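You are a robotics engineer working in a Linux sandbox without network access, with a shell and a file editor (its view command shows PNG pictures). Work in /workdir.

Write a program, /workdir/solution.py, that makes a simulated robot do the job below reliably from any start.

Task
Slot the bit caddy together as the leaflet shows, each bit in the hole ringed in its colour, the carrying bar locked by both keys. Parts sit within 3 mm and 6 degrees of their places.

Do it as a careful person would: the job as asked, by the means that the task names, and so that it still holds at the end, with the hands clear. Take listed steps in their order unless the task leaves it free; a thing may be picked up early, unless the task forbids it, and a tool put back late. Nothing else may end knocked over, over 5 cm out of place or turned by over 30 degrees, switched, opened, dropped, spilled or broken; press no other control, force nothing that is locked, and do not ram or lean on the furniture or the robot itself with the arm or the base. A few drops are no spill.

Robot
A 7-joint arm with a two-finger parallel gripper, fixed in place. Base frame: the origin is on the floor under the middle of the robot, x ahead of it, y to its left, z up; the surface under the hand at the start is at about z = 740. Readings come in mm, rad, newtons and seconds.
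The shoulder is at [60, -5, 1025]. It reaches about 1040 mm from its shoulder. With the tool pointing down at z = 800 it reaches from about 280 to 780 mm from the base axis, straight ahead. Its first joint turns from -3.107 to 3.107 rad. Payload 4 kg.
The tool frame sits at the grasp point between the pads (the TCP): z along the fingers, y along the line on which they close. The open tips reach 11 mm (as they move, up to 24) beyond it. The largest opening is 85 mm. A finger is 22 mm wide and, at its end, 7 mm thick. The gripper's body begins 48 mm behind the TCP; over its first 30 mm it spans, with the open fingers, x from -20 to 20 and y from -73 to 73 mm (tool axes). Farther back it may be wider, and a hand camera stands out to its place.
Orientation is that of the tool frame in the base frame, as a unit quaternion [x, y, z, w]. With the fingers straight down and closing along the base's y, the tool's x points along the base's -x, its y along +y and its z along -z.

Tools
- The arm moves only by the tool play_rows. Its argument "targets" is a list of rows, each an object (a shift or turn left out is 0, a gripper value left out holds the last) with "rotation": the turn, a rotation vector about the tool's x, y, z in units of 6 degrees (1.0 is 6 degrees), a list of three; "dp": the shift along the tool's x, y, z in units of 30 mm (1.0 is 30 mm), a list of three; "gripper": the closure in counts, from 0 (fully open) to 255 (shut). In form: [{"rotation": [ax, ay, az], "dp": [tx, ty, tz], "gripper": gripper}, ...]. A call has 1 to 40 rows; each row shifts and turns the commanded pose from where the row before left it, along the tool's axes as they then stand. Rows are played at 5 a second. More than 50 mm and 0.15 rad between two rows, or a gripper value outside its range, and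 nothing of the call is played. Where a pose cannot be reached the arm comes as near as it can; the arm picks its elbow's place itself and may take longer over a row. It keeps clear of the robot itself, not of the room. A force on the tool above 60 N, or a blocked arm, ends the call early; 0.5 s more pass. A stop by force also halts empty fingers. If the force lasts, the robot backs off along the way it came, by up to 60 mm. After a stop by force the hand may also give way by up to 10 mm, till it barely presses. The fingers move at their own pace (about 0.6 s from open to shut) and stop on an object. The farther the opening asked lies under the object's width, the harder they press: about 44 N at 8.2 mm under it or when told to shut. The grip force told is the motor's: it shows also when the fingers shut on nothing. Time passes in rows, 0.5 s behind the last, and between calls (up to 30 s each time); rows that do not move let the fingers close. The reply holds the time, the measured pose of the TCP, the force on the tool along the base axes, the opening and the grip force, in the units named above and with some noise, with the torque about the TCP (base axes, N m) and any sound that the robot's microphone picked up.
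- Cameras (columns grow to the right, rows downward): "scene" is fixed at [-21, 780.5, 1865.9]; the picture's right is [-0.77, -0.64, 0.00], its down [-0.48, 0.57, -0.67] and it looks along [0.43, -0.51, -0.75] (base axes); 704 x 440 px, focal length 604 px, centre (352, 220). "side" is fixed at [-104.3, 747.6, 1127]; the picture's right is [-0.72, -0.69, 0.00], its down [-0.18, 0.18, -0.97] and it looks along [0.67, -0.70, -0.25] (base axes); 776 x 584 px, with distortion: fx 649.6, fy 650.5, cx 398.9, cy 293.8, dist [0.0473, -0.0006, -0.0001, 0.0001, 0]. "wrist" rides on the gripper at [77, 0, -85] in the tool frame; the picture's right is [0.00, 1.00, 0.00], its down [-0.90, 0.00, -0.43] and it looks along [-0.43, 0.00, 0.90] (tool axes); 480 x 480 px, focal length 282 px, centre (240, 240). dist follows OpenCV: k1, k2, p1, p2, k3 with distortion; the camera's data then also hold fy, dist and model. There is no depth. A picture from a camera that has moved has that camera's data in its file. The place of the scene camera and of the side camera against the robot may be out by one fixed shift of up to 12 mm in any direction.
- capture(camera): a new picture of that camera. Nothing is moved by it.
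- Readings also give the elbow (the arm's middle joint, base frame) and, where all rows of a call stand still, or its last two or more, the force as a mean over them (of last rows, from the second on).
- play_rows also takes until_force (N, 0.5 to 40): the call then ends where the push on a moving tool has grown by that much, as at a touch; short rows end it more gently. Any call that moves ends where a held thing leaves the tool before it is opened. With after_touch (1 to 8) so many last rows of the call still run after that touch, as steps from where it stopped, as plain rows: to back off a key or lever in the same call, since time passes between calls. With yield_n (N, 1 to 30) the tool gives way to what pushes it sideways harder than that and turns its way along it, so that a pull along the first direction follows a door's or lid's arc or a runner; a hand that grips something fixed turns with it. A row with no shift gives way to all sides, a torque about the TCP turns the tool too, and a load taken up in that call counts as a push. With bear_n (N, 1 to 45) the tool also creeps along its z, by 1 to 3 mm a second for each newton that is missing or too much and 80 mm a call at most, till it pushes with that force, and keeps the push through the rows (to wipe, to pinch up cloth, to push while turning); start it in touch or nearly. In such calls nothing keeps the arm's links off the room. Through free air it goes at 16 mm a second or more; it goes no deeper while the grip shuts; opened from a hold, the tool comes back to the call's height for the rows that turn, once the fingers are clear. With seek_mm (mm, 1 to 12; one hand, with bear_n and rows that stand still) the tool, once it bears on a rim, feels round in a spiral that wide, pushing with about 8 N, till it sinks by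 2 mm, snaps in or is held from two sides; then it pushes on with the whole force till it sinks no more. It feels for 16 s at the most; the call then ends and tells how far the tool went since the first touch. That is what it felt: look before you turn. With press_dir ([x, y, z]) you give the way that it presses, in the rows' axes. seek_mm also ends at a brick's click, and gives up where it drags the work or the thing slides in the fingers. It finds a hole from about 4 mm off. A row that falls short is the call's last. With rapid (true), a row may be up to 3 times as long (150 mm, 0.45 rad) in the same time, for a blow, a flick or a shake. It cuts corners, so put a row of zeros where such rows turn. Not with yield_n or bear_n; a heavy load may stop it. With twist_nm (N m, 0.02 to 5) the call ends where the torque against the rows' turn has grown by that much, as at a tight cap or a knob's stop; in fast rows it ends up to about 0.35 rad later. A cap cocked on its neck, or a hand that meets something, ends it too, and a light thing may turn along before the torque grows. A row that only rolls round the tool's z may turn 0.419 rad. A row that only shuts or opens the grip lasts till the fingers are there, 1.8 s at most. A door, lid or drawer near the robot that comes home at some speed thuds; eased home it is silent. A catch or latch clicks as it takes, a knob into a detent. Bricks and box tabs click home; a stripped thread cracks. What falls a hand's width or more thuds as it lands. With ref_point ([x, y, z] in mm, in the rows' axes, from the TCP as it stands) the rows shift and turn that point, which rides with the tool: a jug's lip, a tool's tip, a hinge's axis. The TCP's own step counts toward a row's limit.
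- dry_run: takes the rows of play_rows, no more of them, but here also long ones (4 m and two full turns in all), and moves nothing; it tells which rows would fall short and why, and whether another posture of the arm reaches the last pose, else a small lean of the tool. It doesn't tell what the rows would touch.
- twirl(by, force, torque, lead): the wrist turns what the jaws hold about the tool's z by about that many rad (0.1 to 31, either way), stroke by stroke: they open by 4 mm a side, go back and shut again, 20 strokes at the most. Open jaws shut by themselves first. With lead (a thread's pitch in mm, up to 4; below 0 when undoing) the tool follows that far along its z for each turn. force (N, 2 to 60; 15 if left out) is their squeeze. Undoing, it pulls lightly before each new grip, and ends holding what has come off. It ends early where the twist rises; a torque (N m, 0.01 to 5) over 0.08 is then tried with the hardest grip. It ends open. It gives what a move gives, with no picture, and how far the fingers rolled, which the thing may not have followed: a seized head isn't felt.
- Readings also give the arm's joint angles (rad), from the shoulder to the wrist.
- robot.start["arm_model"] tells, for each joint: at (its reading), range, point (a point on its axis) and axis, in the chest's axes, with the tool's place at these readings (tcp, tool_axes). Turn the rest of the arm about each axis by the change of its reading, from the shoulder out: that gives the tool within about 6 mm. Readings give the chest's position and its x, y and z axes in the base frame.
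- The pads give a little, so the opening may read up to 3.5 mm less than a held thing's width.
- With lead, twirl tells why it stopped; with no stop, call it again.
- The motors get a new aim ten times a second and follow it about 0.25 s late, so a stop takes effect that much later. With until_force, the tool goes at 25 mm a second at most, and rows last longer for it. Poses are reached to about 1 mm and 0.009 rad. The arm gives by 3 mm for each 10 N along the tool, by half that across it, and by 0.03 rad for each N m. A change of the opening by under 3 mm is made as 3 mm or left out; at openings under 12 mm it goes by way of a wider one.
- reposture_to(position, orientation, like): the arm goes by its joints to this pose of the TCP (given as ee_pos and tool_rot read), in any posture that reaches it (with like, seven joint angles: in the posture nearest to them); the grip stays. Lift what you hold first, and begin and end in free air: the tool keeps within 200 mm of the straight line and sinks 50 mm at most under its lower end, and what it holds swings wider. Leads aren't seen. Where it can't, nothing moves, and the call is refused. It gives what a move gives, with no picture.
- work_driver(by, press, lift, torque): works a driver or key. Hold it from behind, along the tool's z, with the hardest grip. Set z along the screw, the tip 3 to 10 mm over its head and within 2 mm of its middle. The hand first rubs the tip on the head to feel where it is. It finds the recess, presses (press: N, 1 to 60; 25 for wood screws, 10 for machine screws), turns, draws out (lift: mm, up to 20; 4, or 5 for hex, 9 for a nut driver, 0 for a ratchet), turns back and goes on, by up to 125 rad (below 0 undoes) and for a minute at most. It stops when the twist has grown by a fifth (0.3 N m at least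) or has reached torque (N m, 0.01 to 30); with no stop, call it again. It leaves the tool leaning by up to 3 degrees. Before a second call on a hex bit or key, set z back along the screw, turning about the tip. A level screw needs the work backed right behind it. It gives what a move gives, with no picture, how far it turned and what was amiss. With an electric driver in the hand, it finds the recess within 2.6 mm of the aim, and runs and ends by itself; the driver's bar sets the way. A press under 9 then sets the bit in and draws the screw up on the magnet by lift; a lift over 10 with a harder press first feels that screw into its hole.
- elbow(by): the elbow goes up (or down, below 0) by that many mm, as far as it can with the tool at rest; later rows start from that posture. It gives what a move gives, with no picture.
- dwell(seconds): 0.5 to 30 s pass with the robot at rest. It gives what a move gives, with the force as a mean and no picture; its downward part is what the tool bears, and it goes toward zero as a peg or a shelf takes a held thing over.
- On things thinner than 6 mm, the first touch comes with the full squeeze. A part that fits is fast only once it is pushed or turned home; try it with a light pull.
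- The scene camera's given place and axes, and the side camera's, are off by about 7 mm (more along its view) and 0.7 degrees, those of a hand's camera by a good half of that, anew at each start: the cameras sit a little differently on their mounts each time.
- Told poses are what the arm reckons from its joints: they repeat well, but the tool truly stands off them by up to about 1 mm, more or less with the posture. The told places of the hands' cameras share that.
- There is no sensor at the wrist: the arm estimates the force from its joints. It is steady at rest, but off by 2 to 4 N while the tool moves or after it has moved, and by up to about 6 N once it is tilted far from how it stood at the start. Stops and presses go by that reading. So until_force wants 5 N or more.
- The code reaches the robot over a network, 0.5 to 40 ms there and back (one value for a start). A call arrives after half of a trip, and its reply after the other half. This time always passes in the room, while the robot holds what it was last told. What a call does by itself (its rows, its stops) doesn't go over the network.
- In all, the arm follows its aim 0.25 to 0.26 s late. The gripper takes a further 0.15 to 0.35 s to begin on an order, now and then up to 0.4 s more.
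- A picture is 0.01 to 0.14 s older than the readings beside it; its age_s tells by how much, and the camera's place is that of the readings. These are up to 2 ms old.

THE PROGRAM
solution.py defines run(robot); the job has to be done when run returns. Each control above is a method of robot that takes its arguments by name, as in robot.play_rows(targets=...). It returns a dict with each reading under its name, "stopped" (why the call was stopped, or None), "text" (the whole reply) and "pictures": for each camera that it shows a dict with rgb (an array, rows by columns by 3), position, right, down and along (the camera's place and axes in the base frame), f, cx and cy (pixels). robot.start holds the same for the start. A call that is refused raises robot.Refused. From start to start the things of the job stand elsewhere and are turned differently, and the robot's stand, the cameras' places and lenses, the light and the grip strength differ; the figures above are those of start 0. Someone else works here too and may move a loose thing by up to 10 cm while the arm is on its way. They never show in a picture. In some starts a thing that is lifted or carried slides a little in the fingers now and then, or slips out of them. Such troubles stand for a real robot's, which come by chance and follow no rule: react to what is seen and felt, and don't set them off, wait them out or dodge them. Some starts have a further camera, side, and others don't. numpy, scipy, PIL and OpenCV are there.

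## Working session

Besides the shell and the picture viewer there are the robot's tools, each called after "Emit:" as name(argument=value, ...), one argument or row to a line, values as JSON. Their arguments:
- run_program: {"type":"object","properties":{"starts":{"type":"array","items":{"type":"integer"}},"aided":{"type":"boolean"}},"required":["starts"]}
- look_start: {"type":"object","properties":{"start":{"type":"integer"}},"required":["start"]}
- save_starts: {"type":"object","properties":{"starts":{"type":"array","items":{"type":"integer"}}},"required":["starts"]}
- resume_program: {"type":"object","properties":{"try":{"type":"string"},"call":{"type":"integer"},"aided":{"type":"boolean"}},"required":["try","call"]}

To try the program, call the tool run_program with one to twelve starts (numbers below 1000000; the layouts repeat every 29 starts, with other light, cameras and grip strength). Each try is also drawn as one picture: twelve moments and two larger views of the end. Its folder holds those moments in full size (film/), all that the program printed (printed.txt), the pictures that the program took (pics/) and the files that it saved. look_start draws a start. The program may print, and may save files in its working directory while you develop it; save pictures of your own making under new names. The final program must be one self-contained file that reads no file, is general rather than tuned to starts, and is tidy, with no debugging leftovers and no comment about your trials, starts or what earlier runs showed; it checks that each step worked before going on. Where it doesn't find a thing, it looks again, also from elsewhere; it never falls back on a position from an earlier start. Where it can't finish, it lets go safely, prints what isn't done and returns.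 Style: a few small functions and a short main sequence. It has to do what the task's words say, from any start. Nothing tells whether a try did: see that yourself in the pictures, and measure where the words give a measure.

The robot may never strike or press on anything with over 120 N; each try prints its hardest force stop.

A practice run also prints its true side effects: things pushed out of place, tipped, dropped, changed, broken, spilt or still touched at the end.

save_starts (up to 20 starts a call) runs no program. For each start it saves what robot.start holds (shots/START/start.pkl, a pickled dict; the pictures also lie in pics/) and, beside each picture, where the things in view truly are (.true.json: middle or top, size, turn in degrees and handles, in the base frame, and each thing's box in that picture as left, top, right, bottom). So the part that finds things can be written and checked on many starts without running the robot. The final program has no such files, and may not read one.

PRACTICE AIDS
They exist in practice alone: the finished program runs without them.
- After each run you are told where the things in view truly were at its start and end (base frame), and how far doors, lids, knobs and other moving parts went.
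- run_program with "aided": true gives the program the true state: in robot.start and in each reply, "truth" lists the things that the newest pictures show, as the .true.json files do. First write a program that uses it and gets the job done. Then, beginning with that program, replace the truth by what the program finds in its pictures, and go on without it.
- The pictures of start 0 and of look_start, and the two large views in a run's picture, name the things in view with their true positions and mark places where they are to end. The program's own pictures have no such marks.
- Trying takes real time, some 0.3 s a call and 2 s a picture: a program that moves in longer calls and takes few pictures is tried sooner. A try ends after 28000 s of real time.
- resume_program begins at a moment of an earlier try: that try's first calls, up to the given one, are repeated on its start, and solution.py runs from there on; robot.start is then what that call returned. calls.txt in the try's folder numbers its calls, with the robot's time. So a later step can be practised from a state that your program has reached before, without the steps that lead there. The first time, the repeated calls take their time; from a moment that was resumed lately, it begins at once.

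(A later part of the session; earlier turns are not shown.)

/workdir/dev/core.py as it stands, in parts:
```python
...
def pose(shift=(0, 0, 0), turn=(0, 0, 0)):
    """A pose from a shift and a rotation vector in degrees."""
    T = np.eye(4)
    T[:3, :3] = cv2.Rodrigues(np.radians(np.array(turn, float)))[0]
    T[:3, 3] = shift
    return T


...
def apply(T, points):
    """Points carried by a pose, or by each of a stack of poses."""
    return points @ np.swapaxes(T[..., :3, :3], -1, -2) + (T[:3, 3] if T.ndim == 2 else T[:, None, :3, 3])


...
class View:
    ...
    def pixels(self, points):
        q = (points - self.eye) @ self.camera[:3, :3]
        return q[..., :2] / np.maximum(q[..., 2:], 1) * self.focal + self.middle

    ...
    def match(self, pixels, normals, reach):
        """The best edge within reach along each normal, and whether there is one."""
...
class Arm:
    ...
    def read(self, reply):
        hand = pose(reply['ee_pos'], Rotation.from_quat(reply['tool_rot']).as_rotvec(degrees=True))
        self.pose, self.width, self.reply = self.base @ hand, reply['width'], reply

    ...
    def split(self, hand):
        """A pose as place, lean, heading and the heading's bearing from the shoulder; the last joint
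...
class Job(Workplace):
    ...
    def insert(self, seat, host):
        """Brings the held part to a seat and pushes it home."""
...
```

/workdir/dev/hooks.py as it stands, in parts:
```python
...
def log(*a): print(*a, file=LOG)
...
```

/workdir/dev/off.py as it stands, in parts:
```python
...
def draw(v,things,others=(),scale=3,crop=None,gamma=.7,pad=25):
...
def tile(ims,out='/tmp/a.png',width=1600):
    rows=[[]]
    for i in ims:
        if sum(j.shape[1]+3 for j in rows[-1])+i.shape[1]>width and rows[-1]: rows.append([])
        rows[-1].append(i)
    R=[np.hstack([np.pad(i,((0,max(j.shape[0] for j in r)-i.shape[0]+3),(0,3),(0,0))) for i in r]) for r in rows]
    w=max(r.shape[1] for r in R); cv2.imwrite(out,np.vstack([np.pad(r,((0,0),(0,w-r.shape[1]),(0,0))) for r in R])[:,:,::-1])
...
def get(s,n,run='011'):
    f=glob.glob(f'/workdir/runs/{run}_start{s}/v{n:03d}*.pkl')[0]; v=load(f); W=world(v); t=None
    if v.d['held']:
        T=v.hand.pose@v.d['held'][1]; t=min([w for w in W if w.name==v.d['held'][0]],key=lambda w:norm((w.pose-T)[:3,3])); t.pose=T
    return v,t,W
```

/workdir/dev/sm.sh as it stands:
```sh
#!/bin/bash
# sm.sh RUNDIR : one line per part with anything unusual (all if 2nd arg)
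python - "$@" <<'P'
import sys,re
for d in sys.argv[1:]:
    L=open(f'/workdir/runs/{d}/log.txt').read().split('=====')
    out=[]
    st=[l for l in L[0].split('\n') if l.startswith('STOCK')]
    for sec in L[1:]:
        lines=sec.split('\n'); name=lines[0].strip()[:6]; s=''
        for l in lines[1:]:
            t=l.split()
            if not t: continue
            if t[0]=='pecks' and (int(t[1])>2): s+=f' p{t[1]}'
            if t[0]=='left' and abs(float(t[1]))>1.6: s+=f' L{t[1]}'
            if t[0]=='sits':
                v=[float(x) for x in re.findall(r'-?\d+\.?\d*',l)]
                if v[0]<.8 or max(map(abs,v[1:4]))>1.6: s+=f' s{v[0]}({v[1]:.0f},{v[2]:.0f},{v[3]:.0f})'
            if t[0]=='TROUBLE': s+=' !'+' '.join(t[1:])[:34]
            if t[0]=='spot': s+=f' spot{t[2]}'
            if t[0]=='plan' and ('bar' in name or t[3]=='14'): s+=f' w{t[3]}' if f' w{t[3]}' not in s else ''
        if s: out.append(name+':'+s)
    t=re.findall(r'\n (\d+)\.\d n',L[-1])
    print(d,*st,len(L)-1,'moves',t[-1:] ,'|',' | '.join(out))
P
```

```bash
cd /workdir; dev/sm.sh $(cd runs; ls -d 015_*); awk '/===== bar/{p=1} p' runs/015_start252/log.txt | grep -v "T NEW" | cut -c1-170 | head -150
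```

```text
015_start239 STOCK [] 6 moves ['322'] | bar: w20 | bar: w20
015_start242 STOCK [] 6 moves ['316'] | gable: L4.3 | bar: w20 | bar: w20
015_start252 STOCK [] 11 moves ['986'] | gable: p4 | bar: w20 | bar: w20 | key: !the key does not go in spot0.63 spot0.7 | key: !the key is not where it was spot0.66 spot0.7 | key: !the key is not where it was spot0.73 | key: !the key is not where it was spot0.71 spot0.6 spot0.67 | key: !the fingers missed the key spot0.71 spot0.67 spot0.7 | key: !the key is not where it was spot0.67 spot0.62 spot0.7 | key: !the fingers missed the key spot0.74
015_start253 STOCK [] 6 moves ['329'] | gable: L11.2 | bar: w20 | bar: w20 s0.99(-0,0,-2)
===== bar
  plan 1.7 w 20 [-30.29   0.    20.71] [ 0.42 -0.   -0.91] src [-133.  -30.    7.   25.    0.  -90.  -16.] dst [  -0. -142.  112.   25.   -0.  -90.  -25.] 149.5
 179.5 n1 [  0.5 111.3 176.2] e[ 1.1 -0.4  0.7][-0.3  0.1  0. ] F[ 0. -1. -0.] w20.3     
 181.4 n2 [  0.5 111.5 175.9] e[ 1.1 -0.2  0.4][-0.3  0.1  0. ] F[ 0. -1.  1.] w84.8     
 185.9 n20 [-172.   -63.3   74.8] e[ 0.9 -1.1 -0.1][-0.1  0.4  0.1] F[ 1. -2. -1.] w84.8 q[-0.5  0.5  0.3  2.1 -0.5  1.  -0.3]    
  look v032_bar
 187.7 n6 [-131.6   -8.2  101. ] e[ 1.3 -0.4  0.8][-0.  -0.1  0.1] F[ 1. -1.  1.] w84.8     
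  look v033_bar
 189.7 n7 [-92.5 -88.  129.8] e[ 0.5 -0.5  0.6][-0.1 -0.1  0.1] F[ 0. -1.  1.] w84.8     
  look v034_bar
  measured bar 0.98 0.98 [-132.71   -0.05  -13.64] [-0.  0.  1.]
  plan 1.7 w 20 [-30.29   0.    20.71] [ 0.42 -0.   -0.91] src [-133.  -30.    7.   25.   -0.  -90.  -16.] dst [  -0. -142.  112.   25.   -0.  -90.  -25.] 149.5
 191.1 n1 [-92.6 -87.8 129.9] e[ 0.2 -0.1  0.5][-0.1 -0.1  0.1] F[ 0. -1.  1.] w84.8     
 192.9 n2 [-92.6 -87.8 129.8] e[ 0.2 -0.1  0.4][-0.1 -0.1  0.1] F[ 0. -1.  1.] w32.0     
 194.9 n7 [-132.8  -49.4   47.8] e[-0.  -0.2 -0.1][0.1 0.  0.2] F[ 2. -1.  0.] w32.0     
  look v035_bar
  measured bar 0.98 0.96 [-132.78   -0.12  -13.56] [-0.  0.  1.]
 197.9 n10 [-131.9  -30.7    7.6] e[ 0.9 -0.3  0.5][-0.1 -0.1  0.2] F[ 2. -1.  0.] w32.0  {'until_force': 8}   
 199.2 n2 [-131.9  -30.7    7.8] e[ 0.9 -0.3  0.7][-0.1 -0.1  0.2] F[ 2. -1.  1.] w20.0     
 200.5 n4 [-132.3  -30.8   39.3] e[ 0.5 -0.4  0.2][-0.2 -0.1  0.2] F[ 1.  0. -2.] w20.0     
 205.4 n21 [   1.1 -311.9  113.6] e[1.1 0.2 1.3][-0.1 -0.1  0.1] F[-0. -0. -1.] w20.0 q[-0.7  1.1  0.3  0.7 -0.5  1.7 -0.6]    
  look v036_bar
  host 0.98 [ 0.24  0.09 -0.19]
  in hand 0.97 [ 0.36  0.1  -0.23 -0.01 -0.23  0.11] None
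 206.5 n1 [   1.  -312.   113.7] e[0.7 0.2 1.4][ 0.1 -0.1  0.2] F[ 0. -1. -1.] w20.0     
 212.0 n25 [   1.3 -282.3  113.1] e[0.9 0.1 0.8][-0.1 -0.1  0. ] F[ 2. -3. -1.] w20.0  {'until_force': 7}   
  pecks 1 [-0.  0. -0.]
 218.1 n28 [   1.2 -142.9  112.3] e[ 0.8 -0.  -0. ][ 0.  -0.1 -0.1] F[ 2. -2. -1.] w20.0  {'until_force': 10}   
  left 0.0
 219.4 n2 [   1.2 -142.9  112.4] e[ 0.8 -0.   0.1][ 0.  -0.1 -0.1] F[ 2. -2. -1.] w32.5     
 220.5 n3 [   1.3 -162.   153.2] e[ 1.  -0.2  0. ][ 0.  -0.1 -0.2] F[ 2. -0. -0.] w32.0     
===== bar
  plan 0.7 w 20 [69.71  0.   20.71] [ 0.42 -0.   -0.91] src [  1. -42. 111.  25.  -0. -90. -13.] dst [  0.  70. 112.  25.  -0. -90.   1.] 37.5
 221.3 n1 [   1.3 -161.2  179.7] e[1.  0.6 0.4][-0.1 -0.2 -0.3] F[ 1.  0. -1.] w32.5     
 223.2 n2 [   1.5 -161.7  179.7] e[1.2 0.1 0.4][-0.1 -0.2 -0.1] F[ 2. -0. -1.] w84.8     
 225.1 n7 [-38.4 -73.7 179.6] e[0.6 0.2 0.3][-0.3 -0.1 -0.2] F[ 2. -1.  0.] w84.8     
  look v037_bar
 226.9 n6 [  2.1 -18.8 204.7] e[ 1.1  0.7 -0.1][-0.2  0.  -0.1] F[ 1. -1.  1.] w84.8     
  look v038_bar
 228.7 n6 [ 41.9 -74.4 179.6] e[ 0.9 -0.4  0.1][-0.1 -0.1 -0.1] F[ 3.  0. -1.] w84.8     
  look v039_bar
  measured bar 0.99 0.98 [   1.12 -114.45   90.37] [-0. -0.  1.]
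  plan 0.7 w 20 [69.71  0.   20.71] [ 0.42 -0.   -0.91] src [  1. -45. 111.  25.  -0. -90. -13.] dst [  0.  70. 112.  25.  -0. -90.   1.] 37.5
 229.9 n1 [ 41.9 -74.3 179.5] e[ 0.6 -0.2 -0.1][-0.1  0.  -0.1] F[ 3.  0. -1.] w84.8     
 231.6 n2 [ 41.8 -74.4 179.5] e[ 0.5 -0.3 -0.1][-0.1  0.  -0.1] F[ 2.  0. -1.] w32.0     
 233.1 n5 [  1.2 -63.5 151.4] e[ 0.3  0.3 -0.5][0.2 0.1 0.1] F[ 1. -1. -1.] w32.0     
  look v040_bar
  measured bar 0.96 0.9 [   1.03 -114.58   90.41] [-0. -0.  1.]
 236.1 n10 [  1.2 -44.5 110.8] e[ 0.4  0.4 -0.4][0.2 0.2 0.1] F[ 2.  0. -1.] w32.0  {'until_force': 8}   
 237.4 n2 [  1.2 -44.5 111. ] e[ 0.4  0.4 -0.2][-0.   0.1  0.2] F[ 2.  1. -1.] w20.0     
 238.1 n1 [  1.2 -44.5 111. ] e[ 0.4  0.4 -0.2][-0.   0.1  0.2] F[ 2.  1. -1.] w20.0     
 238.8 n1 [  0.6 -45.4 111.1] e[ 0.6 -0.9 -0.4][ 0.1 -0.   0.3] F[ 2.  0. -1.] w20.0  {'until_force': 10}   
 242.3 n15 [  0.3  12.7 111.5] e[0.3 0.1 0. ][0.3 0.  0.2] F[ 2. -2.  1.] w20.0  {'until_force': 20}   
  look v041_bar
  host 0.92 [ 0.66  0.12 -0.15]
  in hand 0.97 [ 0.06 -0.05 -0.64 -0.    0.11 -0.12] None
 243.3 n1 [  1.2  13.2 112.2] e[0.6 0.4 0.2][0.1 0.  0.1] F[ 1. -2.  1.] w20.0     
 248.8 n25 [  1.1  44.  112.5] e[0.5 1.4 0.5][0.1 0.  0.1] F[ 3. -1. -1.] w20.0  {'until_force': 7}   
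  pecks 1 [-0.  0. -0.]
 250.5 n6 [  1.   71.3 112.3] e[0.3 1.2 0.3][-0.   0.   0.1] F[ 2. -1. -0.] w20.0  {'until_force': 10}   
  left -1.1
 251.8 n2 [  0.9  71.3 113.3] e[0.2 1.2 1.3][-0.   0.   0.1] F[ 1. -1. -0.] w32.5     
 253.0 n3 [  1.2  51.5 154.2] e[0.6 0.4 1.5][-0.  -0.1  0. ] F[ 1. -1.  0.] w32.5     
  look v042_bar
  sits 0.99 [-0.02 -1.1  -0.99  0.03  0.12  0.15]
===== key
  plan 2.2 w 26 [ 0.    8.   47.03] [ 0.  0. -1.] src [-105. -258.   23.    0.   -0.  -88.  -43.] dst [   1. -130.  127.    0.   -0.  -90.  -23.] 28.5
 254.0 n1 [  1.   52.  153.6] e[0.4 0.9 0.9][0.1 0.  0.1] F[ 1. -1. -0.] w32.5     
 255.7 n2 [  1.   52.  153.6] e[0.4 0.9 0.9][0.1 0.  0.1] F[ 1. -1. -0.] w84.8     
 259.0 n14 [-144.3 -258.8   98.8] e[0.3 0.5 1.1][ 0.1  0.1 -0.2] F[-0. -1.  0.] w84.8 q[-0.5  0.5  0.5  1.8 -0.3  0.9 -0.4]    
  look v043_key
 260.8 n6 [-106.6 -197.6   99.1] e[0.  0.5 1.4][0.2 0.  0.3] F[-1. -1.  1.] w84.8     
  look v044_key
 262.5 n6 [ -63.8 -256.8   98.6] e[ 0.9 -0.2  0.9][0.2 0.  0.3] F[-1. -0. -0.] w84.8     
  look v045_key
  measured key 0.92 0.95 [-105.17 -249.63  -25.03] [0. 0. 1.]
  plan 2.3 w 26 [ 0.    8.   47.03] [ 0.  0. -1.] src [-105. -258.   22.   -0.    0.  -90.  -44.] dst [   1. -130.  127.    0.   -0.  -90.  -23.] 28.5
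 263.8 n1 [ -64.  -256.6   98.6] e[0.4 0.1 0.6][0.1 0.  0.2] F[-1. -0. -0.] w84.8     
 265.3 n2 [ -63.9 -256.6   98.7] e[0.5 0.1 0.7][0.1 0.  0.2] F[-1. -0. -0.] w38.0     
 266.8 n5 [-105.8 -257.8   67.1] e[-0.7 -0.1  0.1][-0.2 -0.1 -0.2] F[ 1. -2.  0.] w38.0     
  look v046_key
  measured key 0.94 0.96 [-105.2  -249.63  -25.12] [0. 0. 1.]
 269.8 n11 [-104.9 -257.3   21.8] e[ 0.3  0.4 -0.1][-0.2 -0.1  0. ] F[ 1. -1.  0.] w38.0  {'until_force': 8}   
 271.4 n2 [-104.7 -257.1   22.6] e[0.5 0.6 0.7][-0.2 -0.1  0. ] F[ 0. -2. -0.] w26.0     
 272.7 n4 [-105.  -257.4   54.8] e[0.2 0.3 0.9][-0.2 -0.2  0. ] F[-0. -1.  1.] w26.0     
 276.4 n15 [   0.6 -128.6  176.4] e[-0.5  0.8  0.2][ 0.1 -0.2  0.1] F[ 1. -1.  0.] w26.0 q[-0.1  0.5  0.5  1.5 -0.2  1.1 -0.9]    
  look v047_key
  host 0.97 [-0.23  1.35  0.23]
  in hand 0.98 [-0.3   0.08 -1.46  0.16  1.14 -0.01] None
 277.3 n1 [   0.8 -127.3  178.6] e[-0.1  0.8  0.5][-0.5 -0.1 -0. ] F[ 1. -0. -1.] w26.0     
 279.0 n16 [   0.7 -127.9  176.5] e[-0.2  0.2 28.6][-0.   0.2 -0. ] F[ 0. -1.  1.] w26.0  {'until_force': 12} stopped in row 6: the force on the too  
  look v048_key
  host 0.99 [-0.23  0.43 -0.01]
  in hand 0.93 [ 0.12 -0.08 -0.32  0.03 -0.31 -0.02] 108.49481641259297
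 280.0 n1 [   1.1 -128.5  180. ] e[0.2 0.6 0.4][ 0.2  0.2 -0. ] F[-1. -1. -0.] w26.0     
 283.7 n16 [   0.8 -129.   156.4] e[-0.1  0.1  8.4][ 0.1  0.3 -0. ] F[ 0. -1.  1.] w26.0  {'until_force': 12} stopped in row 16: the force on the to  
 284.4 n1 [   1.6 -128.8  161.1] e[0.3 0.5 0.1][-0.2 -0.  -0.2] F[1. 1. 0.] w26.0     
 286.5 n7 [   1.5 -129.1  156.6] e[0.2 0.2 8.6][-0.1  0.  -0. ] F[-1. -0.  0.] w26.0  {'until_force': 12} stopped in row 7: the force on the too  
 287.2 n1 [  -0.  -128.9  160.9] e[-0.7  0.8 -0.1][-0.2 -0.  -0. ] F[-1. -3. -0.] w26.0     
 289.2 n7 [   0.9 -130.4  156.5] e[ 0.2 -0.7  8.5][ 0.3 -0.  -0. ] F[-1. -1.  2.] w26.0  {'until_force': 12} stopped in row 7: the force on the too  
 290.0 n1 [   0.9 -128.3  160.9] e[-0.4  0.2 -0.1][ 0.3 -0.2 -0. ] F[ 0. -1.  0.] w26.0     
 291.9 n7 [   1.3 -129.   156.5] e[ 0.  -0.5  8.5][ 0.3 -0.  -0. ] F[-0. -1.  1.] w26.0  {'until_force': 12} stopped in row 7: the force on the too  
  look v049_key
  host 0.98 [-0.23 -1.73 -0.46]
  in hand 0.96 [-0.38 -0.05  0.98  0.19 -0.05  0.04] 108.03926226949771
 292.8 n1 [   1.  -130.8  159.1] e[ 0.2  0.3 -0.5][ 0.3  0.2 -0.2] F[1. 0. 2.] w26.0     
 294.8 n7 [   1.2 -131.7  156.2] e[ 0.4 -0.7  9.6][ 0.3 -0.1  0.1] F[ 0. -1.  1.] w26.0  {'until_force': 12} stopped in row 7: the force on the too  
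 295.7 n1 [   0.8 -130.3  158.8] e[ 0.   0.6 -0.8][-0.1  0.2  0.1] F[ 1. -1. -0.] w26.0     
 297.6 n7 [   1.4 -131.4  155.8] e[ 0.6 -0.6  9.2][ 0.  -0.   0.1] F[-0. -2.  1.] w26.0  {'until_force': 12} stopped in row 7: the force on the too  
 298.4 n1 [   0.9 -130.5  159.6] e[0.3 0.4 0. ][ 0.  -0.   0.1] F[ 1. -1.  1.] w26.0     
 300.4 n7 [   1.7 -131.7  155.2] e[ 1.1 -0.9  8.6][ 0.  -0.   0.1] F[-1. -0. -0.] w26.0  {'until_force': 12} stopped in row 7: the force on the too  
 301.1 n1 [   0.3 -130.6  159.8] e[-0.3  0.3  0.2][ 0.  -0.   0.1] F[-0. -1.  1.] w26.0     
 303.3 n7 [   0.8 -131.8  155.1] e[ 0.2 -0.9  8.5][ 0.2 -0.2  0.1] F[-1. -3.  1.] w26.0  {'until_force': 12} stopped in row 7: the force on the too  
 304.0 n1 [   0.5 -131.   159.6] e[-0.1 -0.1  0. ][ 0.1 -0.3  0.1] F[ 0. -2.  0.] w26.0     
 306.0 n7 [   1.1 -131.6  155. ] e[ 0.5 -0.7  8.4][-0.1  0.1  0.1] F[ 0. -2.  2.] w26.0  {'until_force': 12} stopped in row 7: the force on the too  
 306.7 n1 [   1.5 -130.2  159.8] e[0.1 0.4 0.2][-0.1  0.1  0.1] F[-2. -1. -2.] w26.0     
 308.6 n7 [   2.2 -131.4  155. ] e[ 0.8 -0.8  8.4][-0.1 -0.2  0.1] F[-1. -1.  2.] w26.0  {'until_force': 12} stopped in row 7: the force on the too  
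 309.3 n1 [   1.3 -130.3  159.5] e[ 0.7  0.6 -0.1][-0.1 -0.2  0.1] F[-0. -1.  1.] w26.0     
 311.4 n7 [   1.2 -131.9  155.3] e[ 0.6 -1.   8.7][-0.1 -0.2  0.1] F[ 0. -1.  2.] w26.0  {'until_force': 12} stopped in row 7: the force on the too  
  look v050_key
  host 0.98 [0.14 0.3  0.01]
  in hand 0.96 [-1.07  0.03  1.71 -0.15 -2.02 -0.02] 108.51001024010863
 312.3 n1 [   2.4 -127.   157.6] e[ 0.4 -0.1 -0.7][ 0.1  0.2 -0.1] F[ 0. -2.  1.] w26.0     
 314.2 n7 [   2.  -127.2  156. ] e[ 0.  -0.3 10.7][ 0.1 -0.2 -0.1] F[ 1. -1.  2.] w26.0  {'until_force': 12} stopped in row 7: the force on the too  
 314.9 n1 [   2.3 -127.5  158.9] e[ 0.5  0.6 -0.1][ 0.1 -0.2  0.1] F[-1. -1.  1.] w26.0     
 316.8 n7 [   2.2 -128.7  155.7] e[ 0.4 -0.6 10.4][ 0.1 -0.2 -0.1] F[-1. -1.  2.] w26.0  {'until_force': 12} stopped in row 7: the force on the too  
 317.5 n1 [   1.4 -126.7  157.8] e[-0.2 -0.4 -0.9][-0.1 -0.2 -0.1] F[ 0. -2.  1.] w26.0     
 319.4 n7 [   1.8 -126.9  156. ] e[ 0.2 -0.6 10.7][-0.1 -0.2 -0.1] F[ 0. -2.  2.] w26.0  {'until_force': 12} stopped in row 7: the force on the too  
 320.1 n1 [   0.2 -127.2  158. ] e[-0.2  0.7 -1. ][ 0.1 -0.2 -0.1] F[ 1. -0. -0.] w26.0     
 321.9 n7 [   0.7 -129.   155.8] e[ 0.3 -1.1 10.5][ 0.1 -0.2 -0.1] F[ 0. -0.  2.] w26.0  {'until_force': 12} stopped in row 6: the force on the too  
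 322.6 n1 [   0.8 -126.5  157.7] e[-0.2 -0.  -1.1][-0.1 -0.2 -0.1] F[ 0. -1.  0.] w26.0     
 324.4 n7 [   1.2 -127.6  155.8] e[ 0.2 -1.1 10.5][ 0.   0.2 -0.1] F[ 1. -2.  2.] w26.0  {'until_force': 12} stopped in row 6: the force on the too  
 325.1 n1 [   2.1 -128.5  158.1] e[ 0.3 -0.4 -0.7][ 0.   0.2 -0.1] F[ 0. -0.  0.] w26.0     
 326.9 n7 [   2.2 -129.1  155.7] e[ 0.4 -1.  10.4][ 0.   0.2 -0.1] F[-0. -1.  3.] w26.0  {'until_force': 12} stopped in row 7: the force on the too  
 327.6 n1 [   0.1 -126.8  158.1] e[ 0.1 -0.1 -0.6][ 0.   0.2 -0.1] F[ 0. -0. -0.] w26.0     
 329.4 n7 [   0.3 -127.6  155.7] e[ 0.3 -0.9 10.4][0.  0.2 0. ] F[-1.  0.  1.] w26.0  {'until_force': 12} stopped in row 6: the force on the too  
 330.1 n1 [   2.1 -126.4  158.2] e[ 0.5 -0.1 -0.5][ 0.   0.2 -0.1] F[-1. -1.  0.] w26.0     
 332.0 n7 [   1.8 -126.7  155.9] e[ 0.2 -0.4 10.6][ 0.   0.2 -0.1] F[ 0. -0.  3.] w26.0  {'until_force': 12} stopped in row 6: the force on the too  
  look v051_key
  host 0.95 [ 0.17  0.02 -0.14]
  in hand 0.95 [ 0.52 -0.05 -0.76 -0.06 -1.47  0.03] 108.36238037458368
 332.9 n1 [   2.2 -127.5  159.3] e[ 0.6 -0.  -0.2][ 0.4 -0.  -0.1] F[ 1. -1.  0.] w26.0     
 334.9 n7 [   2.2 -127.4  156.1] e[ 0.6  0.1 10.2][-0.1 -0.1 -0.1] F[ 1. -2.  2.] w26.0  {'until_force': 12} stopped in row 7: the force on the too  
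 335.6 n1 [   0.4 -127.2  158.2] e[ 0.4  0.3 -0.9][-0.1 -0.  -0.1] F[-0. -1.  0.] w26.0     
 337.4 n7 [  -0.3 -127.7  155.7] e[-0.3 -0.2  9.8][-0.1 -0.  -0.1] F[-0. -2.  2.] w26.0  {'until_force': 12} stopped in row 7: the force on the too  
 338.1 n1 [   1.6 -127.6  157.8] e[ 0.  -0.1 -1.1][-0.1 -0.  -0.1] F[ 0. -2.  1.] w26.0     
 340.1 n7 [   1.7 -128.2  155.7] e[ 0.1 -0.7  9.8][-0.1 -0.  -0.1] F[ 1. -1.  1.] w26.0  {'until_force': 12} stopped in row 7: the force on the too  
 340.9 n1 [   0.5 -128.4  159.1] e[0.3 0.1 0.2][-0.1 -0.1 -0.1] F[ 0. -1.  1.] w26.0     
 342.8 n7 [   0.2 -128.9  155.3] e[ 0.  -0.4  9.4][-0.1 -0.  -0.1] F[0. 0. 2.] w26.0  {'until_force': 12} stopped in row 7: the force on the too  
 343.6 n1 [   1.5 -126.7  158.6] e[-0.1  0.6 -0.3][-0.1 -0.1 -0.1] F[ 0. -1.  1.] w26.0     
```

```bash
cd /workdir/dev && cat > /tmp/k.py <<'E'
import sys; sys.path.insert(0,'/workdir/dev')
from off import *
ims=[]
for n in (47,48,49,50):
    v,t,W=get(252,n,'015'); bar=[w for w in W if w.name=='bar'][0]
    px=v.pixels(t.pose[:3,3]); c=(int(px[0])-40,int(px[1])-45,int(px[0])+40,int(px[1])+45)
    ims.append(draw(v,[t,bar],W,scale=4,crop=c)); 
    im=cv2.resize((255*(v.rgb/255)**.7).astype('u1')[c[1]:c[3],c[0]:c[2]],None,fx=4,fy=4,interpolation=cv2.INTER_CUBIC)[::-1,::-1]; ims.append(im)
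    print([(x['name'],apply(v.d['base'],np.array(x['centre'],float)).round(1),x['yaw'],x['tilt']) for x in v.d['truth'] if 'key' in x['name'] or 'bar' in x['name'] or 'gable' in x['name']])
tile(ims[1::2]+ims[::2],width=1300)
E
rm -f /tmp/a.png; OMP_NUM_THREADS=1 python /tmp/k.py
```

```text
[('gable end', array([  0.2, 113.4,  54.4]), 0.0, 1), ('gable end', array([   0.9, -112.6,   54.4]), 0.0, 0)]
[('gable end', array([  0.2, 113.4,  54.4]), 0.0, 1), ('gable end', array([   0.9, -112.6,   54.4]), 0.0, 0)]
[('gable end', array([  0.2, 112.4,  54.4]), 0.0, 0), ('gable end', array([   0.9, -111.6,   54.4]), 0.0, 0)]
[('gable end', array([  0.2, 111.4,  54.4]), 0.0, 0), ('gable end', array([   0.9, -111.6,   54.4]), 0.0, 0)]
```

View /tmp/a.png

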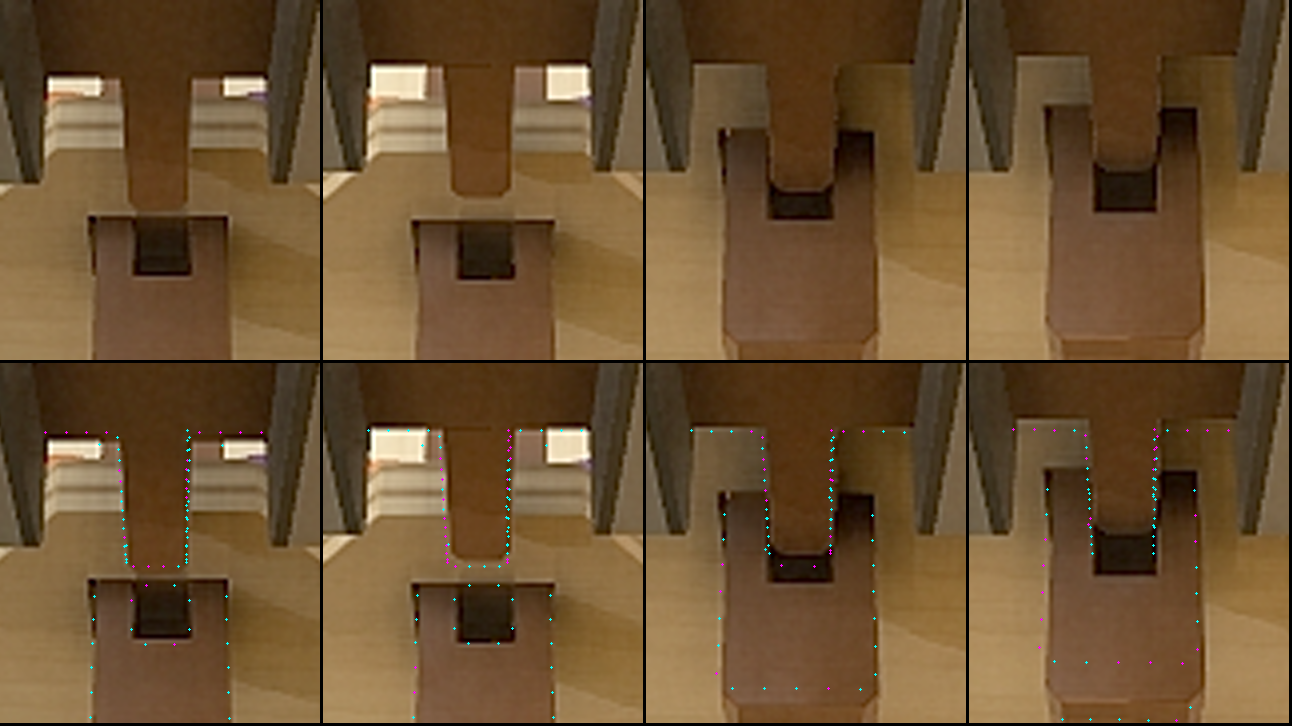

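```bash
cd /workdir && awk '/TROUBLE the key does not/{p=1} p' runs/015_start252/log.txt | grep -v "T NEW" | grep -v "w84.8" | grep -v "look v" | cut -c1-150 | head -60; grep -A12 "===== gable" runs/015_start253/log.txt | head -0; grep -B12 -A12 "left 11.2" runs/015_start253/log.txt | cut -c1-170
```

```text
TROUBLE the key does not go in
 358.6 n14 [-105.2 -255.9   57.9] e[ 0.1 -0.6  0.5][-0.3  0.3  0.2] F[ 0. -0.  1.] w26.0 q[-0.4  0.6  0.5  1.8 -0.3  0.8 -0.5]    
  host 0.0 [0. 0. 0.]
  in hand 0.92 [ 0.75 -0.1   0.48  0.06 -0.39 -0.03] None
 359.5 n1 [-105.2 -256.    57.7] e[ 0.2 -0.   0.3][-0.2  0.2  0. ] F[ 0. -0. -1.] w26.0     
 363.2 n16 [-105.  -256.8   26.6] e[ 0.4 -0.8 -0.3][-0.2  0.2  0.1] F[-1. -1.  1.] w26.0  {'until_force': 12}   
  pecks 1 [-0. -0.  0.]
 364.3 n3 [-104.9 -256.9   22.6] e[ 0.5 -0.9  4.7][-0.1  0.2  0. ] F[-1. -0.  9.] w26.0  {'until_force': 12}   
  left 0.7
 366.1 n2 [-105.1 -256.7   22.7] e[ 0.3 -0.7  4.8][-0.1  0.2  0. ] F[-0. -1. -0.] w37.7     
 367.2 n3 [-105.3 -254.3   63.6] e[ 0.3 -0.9  0.8][-0.3  0.2  0.1] F[-1. -1.  0.] w37.7     
 368.5 n3 [-105.  -253.4  161.6] e[ 0.6 -0.   0.8][-0.1  0.2  0.1] F[ 0. -2.  1.] w37.7     
 370.2 n2 [-105.  -253.4  161.5] e[ 0.6 -0.   0.7][-0.2  0.2  0.1] F[-0. -2.  1.] w85.3     
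 374.3 n18 [-143.6 -311.   161.5] e[ 0.4 -0.4  0.7][-0.3 -0.1  0.1] F[ 0. -1.  0.] w85.3 q[-1.2  0.4 -0.   1.8 -0.6  0.8  1.5]    
 376.3 n7 [-143.7 -191.   161.2] e[ 0.2 -0.4  0.4][ 0.1  0.2 -0.1] F[ 1. -2. -2.] w85.3     
 378.2 n7 [ -43.5 -191.   160.7] e[ 0.4 -0.4 -0.1][ 0.1  0.2 -0.1] F[-1. -3.  0.] w85.3     
 380.2 n7 [ -43.5 -310.8  161. ] e[ 0.5 -0.2  0.2][ 0.   0.  -0.1] F[ 1. -0. -2.] w85.3     
  spot key 0.63 (array([ 149.43, -167.97,   -6.15]), array([0., 0., 1.]), np.float64(90.15))
 397.6 n24 [-95.  509.8 162.2] e[-1.  -0.2  1.4][-0.1  0.   0. ] F[ 1. -1. -0.] w85.3 q[ 1.3  0.6  0.2  1.6  0.3  0.9 -1.3]    
 400.0 n9 [ 95.2 508.8 160.9] e[-0.8 -1.2  0.1][-0.1  0.   0. ] F[ 1. -1. -1.] w85.3 q[ 0.9  0.8  0.2  1.1  0.2  1.  -0.9]    
 402.4 n9 [ 95.1 319.9 161.1] e[-0.9 -0.1  0.3][-0.  0.  0.] F[ 1. -3. -2.] w85.3 q[ 0.7  0.5  0.2  1.6  0.2  0.6 -0.7]    
 404.7 n9 [-94.3 319.3 160.4] e[-0.3 -0.7 -0.4][ 0.   0.  -0.1] F[ 1. -1. -1.] w85.3 q[ 1.1  0.3  0.3  2.1  0.5  0.6 -1.2]    
 407.2 n9 [-93.6 129.7 160.3] e[ 0.3 -0.3 -0.5][-0.  -0.1  0. ] F[ 0. -1. -2.] w85.3 q[ 0.7  0.   0.4  2.4  0.3  0.3 -0.6]    
 409.6 n9 [ 96.1 129.8 160.4] e[ 0.  -0.2 -0.4][-0.  0.  0.] F[-0. -1. -1.] w85.3 q[ 0.3  0.4  0.2  1.8 -0.   0.5 -0.1]    
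 411.9 n9 [ 96.1 -60.5 160.2] e[ 0.  -0.5 -0.6][-0.  -0.1  0. ] F[2. 0. 0.] w85.3 q[-0.3  0.4 -0.   1.8 -0.2  0.5  0.5]    
 414.3 n9 [-93.2 -60.  160.7] e[ 0.7  0.  -0.1][-0.  -0.1  0. ] F[ 0. -1.  1.] w85.3 q[-0.7  0.1 -0.2  2.3 -0.5  0.4  1. ]    
 416.7 n9 [ -93.4 -250.9  160.5] e[ 0.5 -0.9 -0.3][-0.  -0.1  0. ] F[ 1. -0. -2.] w85.3 q[-1.   0.3 -0.   1.9 -0.6  0.7  1.4]    
 419.1 n9 [  97.  -250.3  160. ] e[ 0.9 -0.3 -0.8][-0.  -0.1  0. ] F[ 1. -2. -1.] w85.3 q[-0.6  0.6  0.   1.5 -0.4  0.8  0.9]    
 421.4 n9 [  96.3 -440.2  159.9] e[ 0.3 -0.2 -0.9][-0.  -0.1  0. ] F[ 1. -2.  0.] w85.3 q[-0.9  0.9  0.1  0.8 -0.4  1.1  1. ]    
 423.8 n9 [ -94.4 -439.9  160.4] e[-0.4  0.1 -0.4][-0.  -0.1 -0.1] F[ 0. -2. -1.] w85.3 q[-1.2  0.7 -0.   1.3 -0.5  1.   1.4]    
  spot key 0.7 (array([131.7 , 264.11,  44.39]), array([0., 0., 1.]), np.float64(89.94))
===== key
  plan 4.6 w 26 [ 0.    8.   47.03] [ 0.  0. -1.] src [140. 264.  91.   0.  -0.  -0.  19.] dst [   1. -130.  127.    0.   -0.  -90.  -23.] 28.5
 451.3 n21 [138.2 224.9 166.7] e[-1.5  0.8  0.3][ 0.1 -0.2 -0. ] F[ 0. -2.  1.] w85.3 q[ 0.3  0.8  0.1  1.  -0.1  1.3 -0.2]    
 453.0 n6 [ 78.8 263.8 167. ] e[-0.9 -0.4  0.6][ 0.1 -0.2 -0. ] F[-0. -1.  0.] w85.3     
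 454.8 n6 [139.  304.  166.5] e[-0.7 -0.1  0.1][-0.1  0.1 -0. ] F[-1. -1.  1.] w85.3     
  measured key 0.47 0.42 [131.94 265.2   43.89] [ 0. -0.  1.]
TROUBLE the key is not where it was
 456.2 n2 [138.9 304.  166.7] e[-0.6 -0.1  0.3][-0.1  0.1 -0. ] F[-1. -1.  1.] w85.3     
 457.4 n3 [139.2 304.5 212. ] e[-0.3  0.4  0.6][-0.1  0.1 -0. ] F[ 1. -1. -1.] w85.3     
 460.0 n9 [ 25.5 205.8 160.5] e[-0.6  0.7 -0.3][ 0.1 -0.1  0.1] F[ 2. -1. -1.] w85.3 q[ 0.6  0.3  0.2  2.   0.2  0.4 -0.5]    
 462.0 n7 [ 25.8 325.1 161.2] e[-0.2 -0.   0.4][ 0.1 -0.1  0.1] F[ 1. -1. -1.] w85.3     
 463.9 n7 [125.9 325.  161.2] e[-0.1 -0.2  0.4][-0.  0.  0.] F[ 1. -2. -1.] w85.3     
 465.9 n7 [126.6 204.9 161.2] e[ 0.5 -0.3  0.4][-0.  0.  0.] F[ 1. -1. -1.] w85.3     
  spot key 0.66 (array([145.65,  68.24,  36.86]), array([0., 0., 1.]), np.float64(87.23))
 480.6 n13 [-94.8 509.5 160.5] e[-0.8 -0.5 -0.3][-0.1  0.   0. ] F[ 2. -1. -1.] w85.3 q[ 1.3  0.6  0.3  1.6  0.3  0.8 -1.2]    
 483.0 n9 [ 96.1 509.9 160. ] e[ 0.1 -0.1 -0.8][-0.  0.  0.] F[ 1. -1. -1.] w85.3 q[ 0.9  0.8  0.2  1.1  0.2  1.  -0.9]    
 485.4 n9 [ 96.  320.4 160.9] e[-0.   0.4  0.1][-0.  0.  0.] F[ 0. -2. -1.] w85.3 q[ 0.7  0.5  0.2  1.6  0.2  0.6 -0.7]    
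 487.7 n9 [-94.3 320.1 161.1] e[-0.3  0.1  0.3][-0.  0.  0.] F[ 3. -1. -1.] w85.3 q[ 1.2  0.3  0.4  2.1  0.4  0.6 -1.2]    
 490.2 n9 [-93.2 130.2 161.2] e[0.7 0.2 0.4][-0.  0.  0.] F[ 1. -1. -3.] w85.3 q[ 0.8  0.   0.5  2.4  0.3  0.4 -0.6]    
 492.6 n9 [ 97.2 130.7 160.8] e[ 1.1  0.7 -0. ][-0.  0.  0.] F[ 1. -2. -0.] w85.3 q[ 0.3  0.4  0.3  1.8 -0.1  0.5 -0.1]    
 494.9 n9 [ 96.  -59.3 160.6] e[-0.1  0.7 -0.2][-0.  0.  0.] F[ 1. -0. -1.] w85.3 q[-0.3  0.4  0.   1.8 -0.3  0.5  0.5]    
 497.3 n9 [-93.9 -60.1 161.6] e[ 0.  -0.1  0.8][-0.  -0.1  0. ] F[ 1. -2. -1.] w85.3 q[-0.6  0.1 -0.1  2.3 -0.5  0.4  1. ]    
 499.7 n9 [ -93.4 -249.7  160.8] e[ 0.5  0.3 -0. ][-0.  -0.1  0. ] F[ 2. -1. -3.] w85.3 q[-0.9  0.3  0.   1.9 -0.6  0.7  1.4]    
 502.1 n9 [  96.6 -249.3  160.6] e[ 0.5  0.7 -0.2][-0.  -0.1  0. ] F[ 1. -0.  2.] w85.3 q[-0.6  0.6  0.1  1.5 -0.5  0.8  1. ]    
 504.5 n9 [  96.5 -440.   160.2] e[ 0.5  0.  -0.6][-0.  -0.1  0. ] F[ 0. -3.  0.] w85.3 q[-0.9  0.9  0.1  0.8 -0.5  1.1  1.1]    
 506.8 n9 [ -93.6 -439.8  161.4] e[0.4 0.2 0.6][-0.  -0.1  0. ] F[ 0. -2. -1.] w85.3 q[-1.1  0.7  0.1  1.3 -0.5  1.   1.4]    
  spot key 0.7 (array([131.89, 261.52,  48.77]), array([0., 0., 1.]), np.float64(88.89))
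===== key
  plan 7.6 w 26 [ 0.    8.   47.03] [ 0.  0. -1.] src [140. 261.  96.   0.  -0.  -1.  19.] dst [   1. -130.  127.    0.   -0.  -90.  -23.] 28.5
   T held gable end [-11.5   0.5  78.3] 1
  look v022_gable
   T held gable end [-11.5   0.5  78.3] 1
  host 1.0 [ 0.02 -0.49  0.31]
  in hand 0.69 [  0.81   0.22 -18.1    0.01  -0.43  -0.02] None
 134.3 n2 [  -4.  -111.9  162. ] e[ 0.2  0.5 -1.4][ 0.1 -0.2  0.1] F[ 1.  0. -1.] w8.8     
   T held gable end [-11.2   0.4  78.4] 0
 138.0 n16 [  -3.4 -112.   134.2] e[0.8 0.4 1.3][-0.  -0.2  0.1] F[-2.  0.  5.] w8.8  {'until_force': 12}   
   T held gable end [-10.8   0.2  78.6] 0
  pecks 1 [ 0. -0.  0.]
 139.3 n5 [  -3.8 -112.1  134.1] e[ 0.4  0.3 15.2][-0.  -0.3  0.1] F[-1. -0.  2.] w8.8  {'until_force': 12} stopped in row 4: the force on the too  
   T held gable end [-10.6   1.1  78.6] 0
  left 11.2
 140.7 n2 [  -3.  -111.5  134. ] e[1.2 0.9 1.1][-0.  -0.2  0.1] F[1. 0. 0.] w20.3     
   T NEW gable end [  -0. -113.   55.] 0.0 0
 141.8 n3 [ -11.3 -112.1  177.7] e[0.7 0.2 0.5][-0.  -0.3  0.1] F[ 1. -1. -1.] w20.3     
  look v023_gable
  sits 0.9 [-0.69 -0.23 -1.27 -0.05  0.36  0.27]
===== gable
  plan 0.4 w 9 [  0.     0.   124.49] [ 0.  0. -1.] src [-54. 370. 101.   0.  -0.  -0.  40.] dst [  0. 112. 104.   0.  -0.   0.  16.] 20
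 143.0 n1 [ -11.3 -112.1  177.7] e[0.7 0.2 0.5][-0.  -0.2  0.1] F[ 1. -1. -1.] w20.3     
 144.7 n2 [ -11.3 -112.1  177.7] e[0.7 0.2 0.5][-0.  -0.2  0.1] F[ 1. -1. -1.] w85.1     
 148.3 n15 [-54.2 330.5 178.1] e[0.2 0.6 2. ][ 0.2 -0.3  0.2] F[ 2.  1. -1.] w85.1 q[ 0.5  0.8 -0.4  1.   0.3  1.4 -0.8]    
  look v024_gable
 150.1 n6 [-114.4  370.3  176.8] e[-0.1  0.3  0.7][ 0.2 -0.3  0.2] F[-0.  0. -1.] w85.1     
```

```bash
cd /workdir && cat > dev/slides.py <<'E'
import sys,re,glob,numpy as np
for d in sorted(sum((glob.glob(f'/workdir/runs/{r}_start*') for r in sys.argv[1:]),[])):
    try: L=open(d+'/log.txt').read().split('=====')[1:]
    except: continue
    out=[];n=0
    for sec in L:
        lines=sec.split('\n'); name=lines[0].strip()[:6]
        tot=np.zeros(3); first=None
        for l in lines:
            if l.startswith('  in hand'):
                v=[float(x) for x in re.findall(r'-?\d+\.?\d*',l)][1:7]
                if first is None: first=v; n+=1
        if 'slipped' in sec: out.append(name+':OUT')
        elif first and first[2]<-3.5: out.append(f'{name}:{first[2]:.0f}')
    print(d.split('/')[-1],n,*out)
E
python dev/slides.py 012 013 014 015
```

```text
012_start135 0
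012_start232 0
012_start234 0
012_start235 1
012_start239 1
012_start242 0
012_start244 2
012_start250 13
012_start252 0
012_start253 0
012_start254 3
012_start256 4 green:-18
013_start252 0
014_start135 25 black:-13
014_start235 29
014_start239 23
014_start242 8
014_start249 32
014_start250 21
014_start252 24 blue:OUT blue:-11
014_start253 26 gable:-15
014_start254 3
015_start239 6
015_start242 6
015_start252 5
015_start253 6 gable:-18
```

```bash
cd /workdir && grep -n "TROUBLE" runs/014_start242/log.txt runs/014_start252/log.txt runs/011_*/log.txt | cut -c1-120 | head -40; for n in $(grep -n "TROUBLE" runs/014_start242/log.txt | head -2 | cut -d: -f1); do sed -n "$((n-9)),$((n))p" runs/014_start242/log.txt | cut -c1-170; echo; done;  n=$(grep -n "slipped" runs/014_start252/log.txt | head -1 | cut -d: -f1); sed -n "$((n-12)),$((n))p" runs/014_start252/log.txt | cut -c1-170
```

```text
runs/014_start242/log.txt:316:TROUBLE the arm was stopped on its way
runs/014_start242/log.txt:423:TROUBLE the arm was stopped on its way
runs/014_start242/log.txt:473:TROUBLE the divider is not where it was
runs/014_start242/log.txt:523:TROUBLE the divider is not where it was
runs/014_start242/log.txt:573:TROUBLE the divider is not where it was
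runs/014_start242/log.txt:623:TROUBLE the divider is not where it was
runs/014_start242/log.txt:673:TROUBLE the divider is not where it was
runs/014_start242/log.txt:723:TROUBLE the divider is not where it was
runs/014_start252/log.txt:232:TROUBLE it found no way there; nothing moved
runs/014_start252/log.txt:374:TROUBLE the blue slipped out
runs/014_start252/log.txt:1261:TROUBLE the bar does not go in
runs/014_start252/log.txt:1278:TROUBLE there is no room to take the bar
runs/014_start252/log.txt:1325:TROUBLE there is no room to take the bar
runs/014_start252/log.txt:1338:TROUBLE there is no room to take the bar
runs/014_start252/log.txt:1385:TROUBLE there is no room to take the bar
runs/014_start252/log.txt:1432:TROUBLE there is no room to take the bar
runs/014_start252/log.txt:1479:TROUBLE there is no room to take the bar
runs/011_start104/log.txt:118:TROUBLE purple the purple does not go in
runs/011_start104/log.txt:237:TROUBLE green the green is not where it was
runs/011_start104/log.txt:322:TROUBLE gable the fingers met something at the gable
runs/011_start104/log.txt:376:TROUBLE gable the fingers met something at the gable
runs/011_start104/log.txt:394:TROUBLE gable the fingers met something at the gable
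runs/011_start104/log.txt:867:TROUBLE key no plan
runs/011_start104/log.txt:873:TROUBLE key no plan
runs/011_start137/log.txt:555:TROUBLE black the black does not go in
runs/011_start170/log.txt:189:TROUBLE blue the blue is not where it was
runs/011_start198/log.txt:123:TROUBLE green the fingers missed the green
runs/011_start198/log.txt:145:TROUBLE green the fingers missed the green
runs/011_start205/log.txt:81:TROUBLE green the green is not where it was
runs/011_start205/log.txt:99:TROUBLE purple the fingers met something at the purple
runs/011_start205/log.txt:117:TROUBLE purple the fingers met something at the purple
runs/011_start205/log.txt:135:TROUBLE gable the fingers missed the gable
runs/011_start205/log.txt:223:TROUBLE gable the gable does not go in
runs/011_start218/log.txt:185:TROUBLE blue the blue does not go in
runs/011_start218/log.txt:282:TROUBLE gable the fingers met something at the gable
runs/011_start218/log.txt:300:TROUBLE gable the fingers met something at the gable
runs/011_start218/log.txt:325:TROUBLE tenoned rail the arm was stopped on its way
runs/011_start61/log.txt:154:TROUBLE blue the blue does not go in
runs/011_start61/log.txt:211:TROUBLE green the green is not where it was
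runs/011_start61/log.txt:334:TROUBLE gable the fingers met something at the gable
 299.9 n5 [-100.4  262.3   63. ] e[-0.2  0.2  0.8][-0.1 -0.   0.1] F[-1. -0.  1.] w20.5     
  look v058_divider
  measured divider 0.88 0.98 [-55.39 262.15 -23.84] [ 0. -0.  1.]
 303.0 n11 [-84.7 262.3  19.7] e[ 0.   0.2 -0.2][-0.   0.1  0.1] F[-2. -0.  1.] w20.5  {'until_force': 8}   
 304.3 n2 [-84.8 262.3  19.6] e[-0.1  0.2 -0.3][-0.   0.1  0.1] F[-2. -0.  1.] w8.6     
 305.6 n4 [-84.2 262.1  52.3] e[ 0.5 -0.   0.4][-0.   0.1  0.1] F[-0.  0.  0.] w8.6     
   T held cross divider [19.8  0.1 31.4] 0
 306.9 n23 [-85.  262.2 133.1] e[-55.6 318.2  49.7][ 0.1 -0.   0.1] F[-1.  1.  1.] w0.0 q[ 1.   0.5  0.3  1.8  0.2  0.6 -0.9]  stopped in row 4: the held thing left the t
   T NEW cross divider [-80. 262.  -3.] 0.0 0
TROUBLE the arm was stopped on its way

 393.0 n5 [-99.7 314.4  63. ] e[ 0.3 -0.6  0.8][-0.1 -0.1  0.2] F[-0. -1.  0.] w21.2     
  look v078_divider
  measured divider 0.89 0.99 [-55.18 315.23 -23.85] [-0. -0.  1.]
 396.2 n11 [-84.9 315.2  19.5] e[-0.4 -0.  -0.4][-0.  -0.   0.2] F[-1.  1. -0.] w21.2  {'until_force': 8}   
 397.5 n2 [-84.7 315.2  20.4] e[-0.2 -0.   0.5][-0.  -0.1  0.2] F[-1.  1. -0.] w8.6     
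 398.8 n4 [-84.9 315.4  52. ] e[-0.4  0.2  0.1][-0.  -0.   0.2] F[-0.  1.  1.] w8.6     
   T held cross divider [19.8  0.5 33.3] 0
 402.6 n21 [-34.7  78.  204.2] e[ -5.2  22.  119.9][ 0.2  0.1 -0.1] F[-1.  2.  1.] w0.0 q[ 0.8  0.3  0.6  1.9 -0.1  0.7 -0.1]  stopped in row 16: the held thing left the 
   T NEW cross divider [-13. 130.  61.] 0.0 0
TROUBLE the arm was stopped on its way

   T held blue boring bit [ 3.  -0.5 25.5] 8
 412.1 n1 [  69.  -201.    64.7] e[-0.5 -0.4 -0.6][-0.3  0.1 -0.2] F[-2. -1.  1.] w8.1     
   T held blue boring bit [ 2.6 -0.  24.4] 8
 413.9 n7 [  69.1 -201.1   61.3] e[-0.4 -0.5  9. ][-0.3  0.1 -0.2] F[-2. -1.  2.] w8.1  {'until_force': 7} stopped in row 6: the force on the too  
   T held blue boring bit [ 2.5  0.1 25.4] 9
 414.6 n1 [  67.9 -199.9   64.9] e[-0.2  0.3 -0.4][-0.2  0.  -0.1] F[-1. -2.  0.] w5.2     
   T held blue boring bit [-2.  -0.9 57.1] 51
 415.0 n7 [  68.  -199.9   64.9] e[-0.1  0.3 12.6][-0.2  0.  -0.1] F[-1. -2.  0.] w0.0  {'until_force': 7} stopped in row 1: the held thing left the tool; the commanded p
   T NEW white boring bit [  66. -282.   20.] -90.0 5
   T held blue boring bit [ 8.1 -2.8 77.9] 82
 416.1 n3 [  70.  -198.3   85.1] e[0.2 1.  0.3][-0.3  0.1  0.1] F[-1.  0.  0.] w0.0     
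   T NEW blue boring bit [  52. -253.    9.] -23.0 82
TROUBLE the blue slipped out
```

```bash
cd /workdir && cat > dev/slides.py <<'E'
import sys,re,glob,numpy as np
for d in sorted(sum((glob.glob(f'/workdir/runs/{r}_start*') for r in sys.argv[1:]),[])):
    try: L=open(d+'/log.txt').read().split('=====')[1:]
    except: continue
    out=[];n=0
    for k,sec in enumerate(L):
        lines=sec.split('\n'); name=lines[0].strip()[:6]; prev=None; call=''; first=True; i=0
        for l in lines:
            if re.match(r' \d+\.\d n',l):
                call=l
                if 'left the t' in l and "until" not in l: out.append(f'#{k}{name}:OUT')
            if l.startswith('   T held') and name.split()[-1][:4] in l:
                m=re.search(r'\[(.*)\] (\d+)',l); v=np.array([float(x) for x in m.group(1).split()]); t=int(m.group(2)); i+=1
                if first: n+=1; first=False
                if prev is not None and np.linalg.norm(v-prev)>3.5 and 'until' not in call and i<5 and ' w0.0' not in call: out.append(f'#{k}{name}@{i}:{np.linalg.norm(v-prev):.0f}({t-pt:+d})')
                prev,pt=v,t
    if out or n>8: print(d.split('/')[-1],n,*out)
E
python dev/slides.py 011 012 013 014 015
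```

```text
011_start104 19 #13side r@3:4(+0)
011_start137 13
011_start168 20
011_start170 19
011_start198 17
011_start61 18 #10side r@3:6(+0)
011_start71 19
011_start94 18
012_start250 13
014_start135 22
014_start235 22
014_start239 20
014_start242 10 #6divide:OUT #9divide:OUT
014_start249 29
014_start250 18
014_start252 23 #4blue@2:4(+0) #23bar:OUT
014_start253 20 #6gable@2:6(+1) #9side r@2:4(+1)
```

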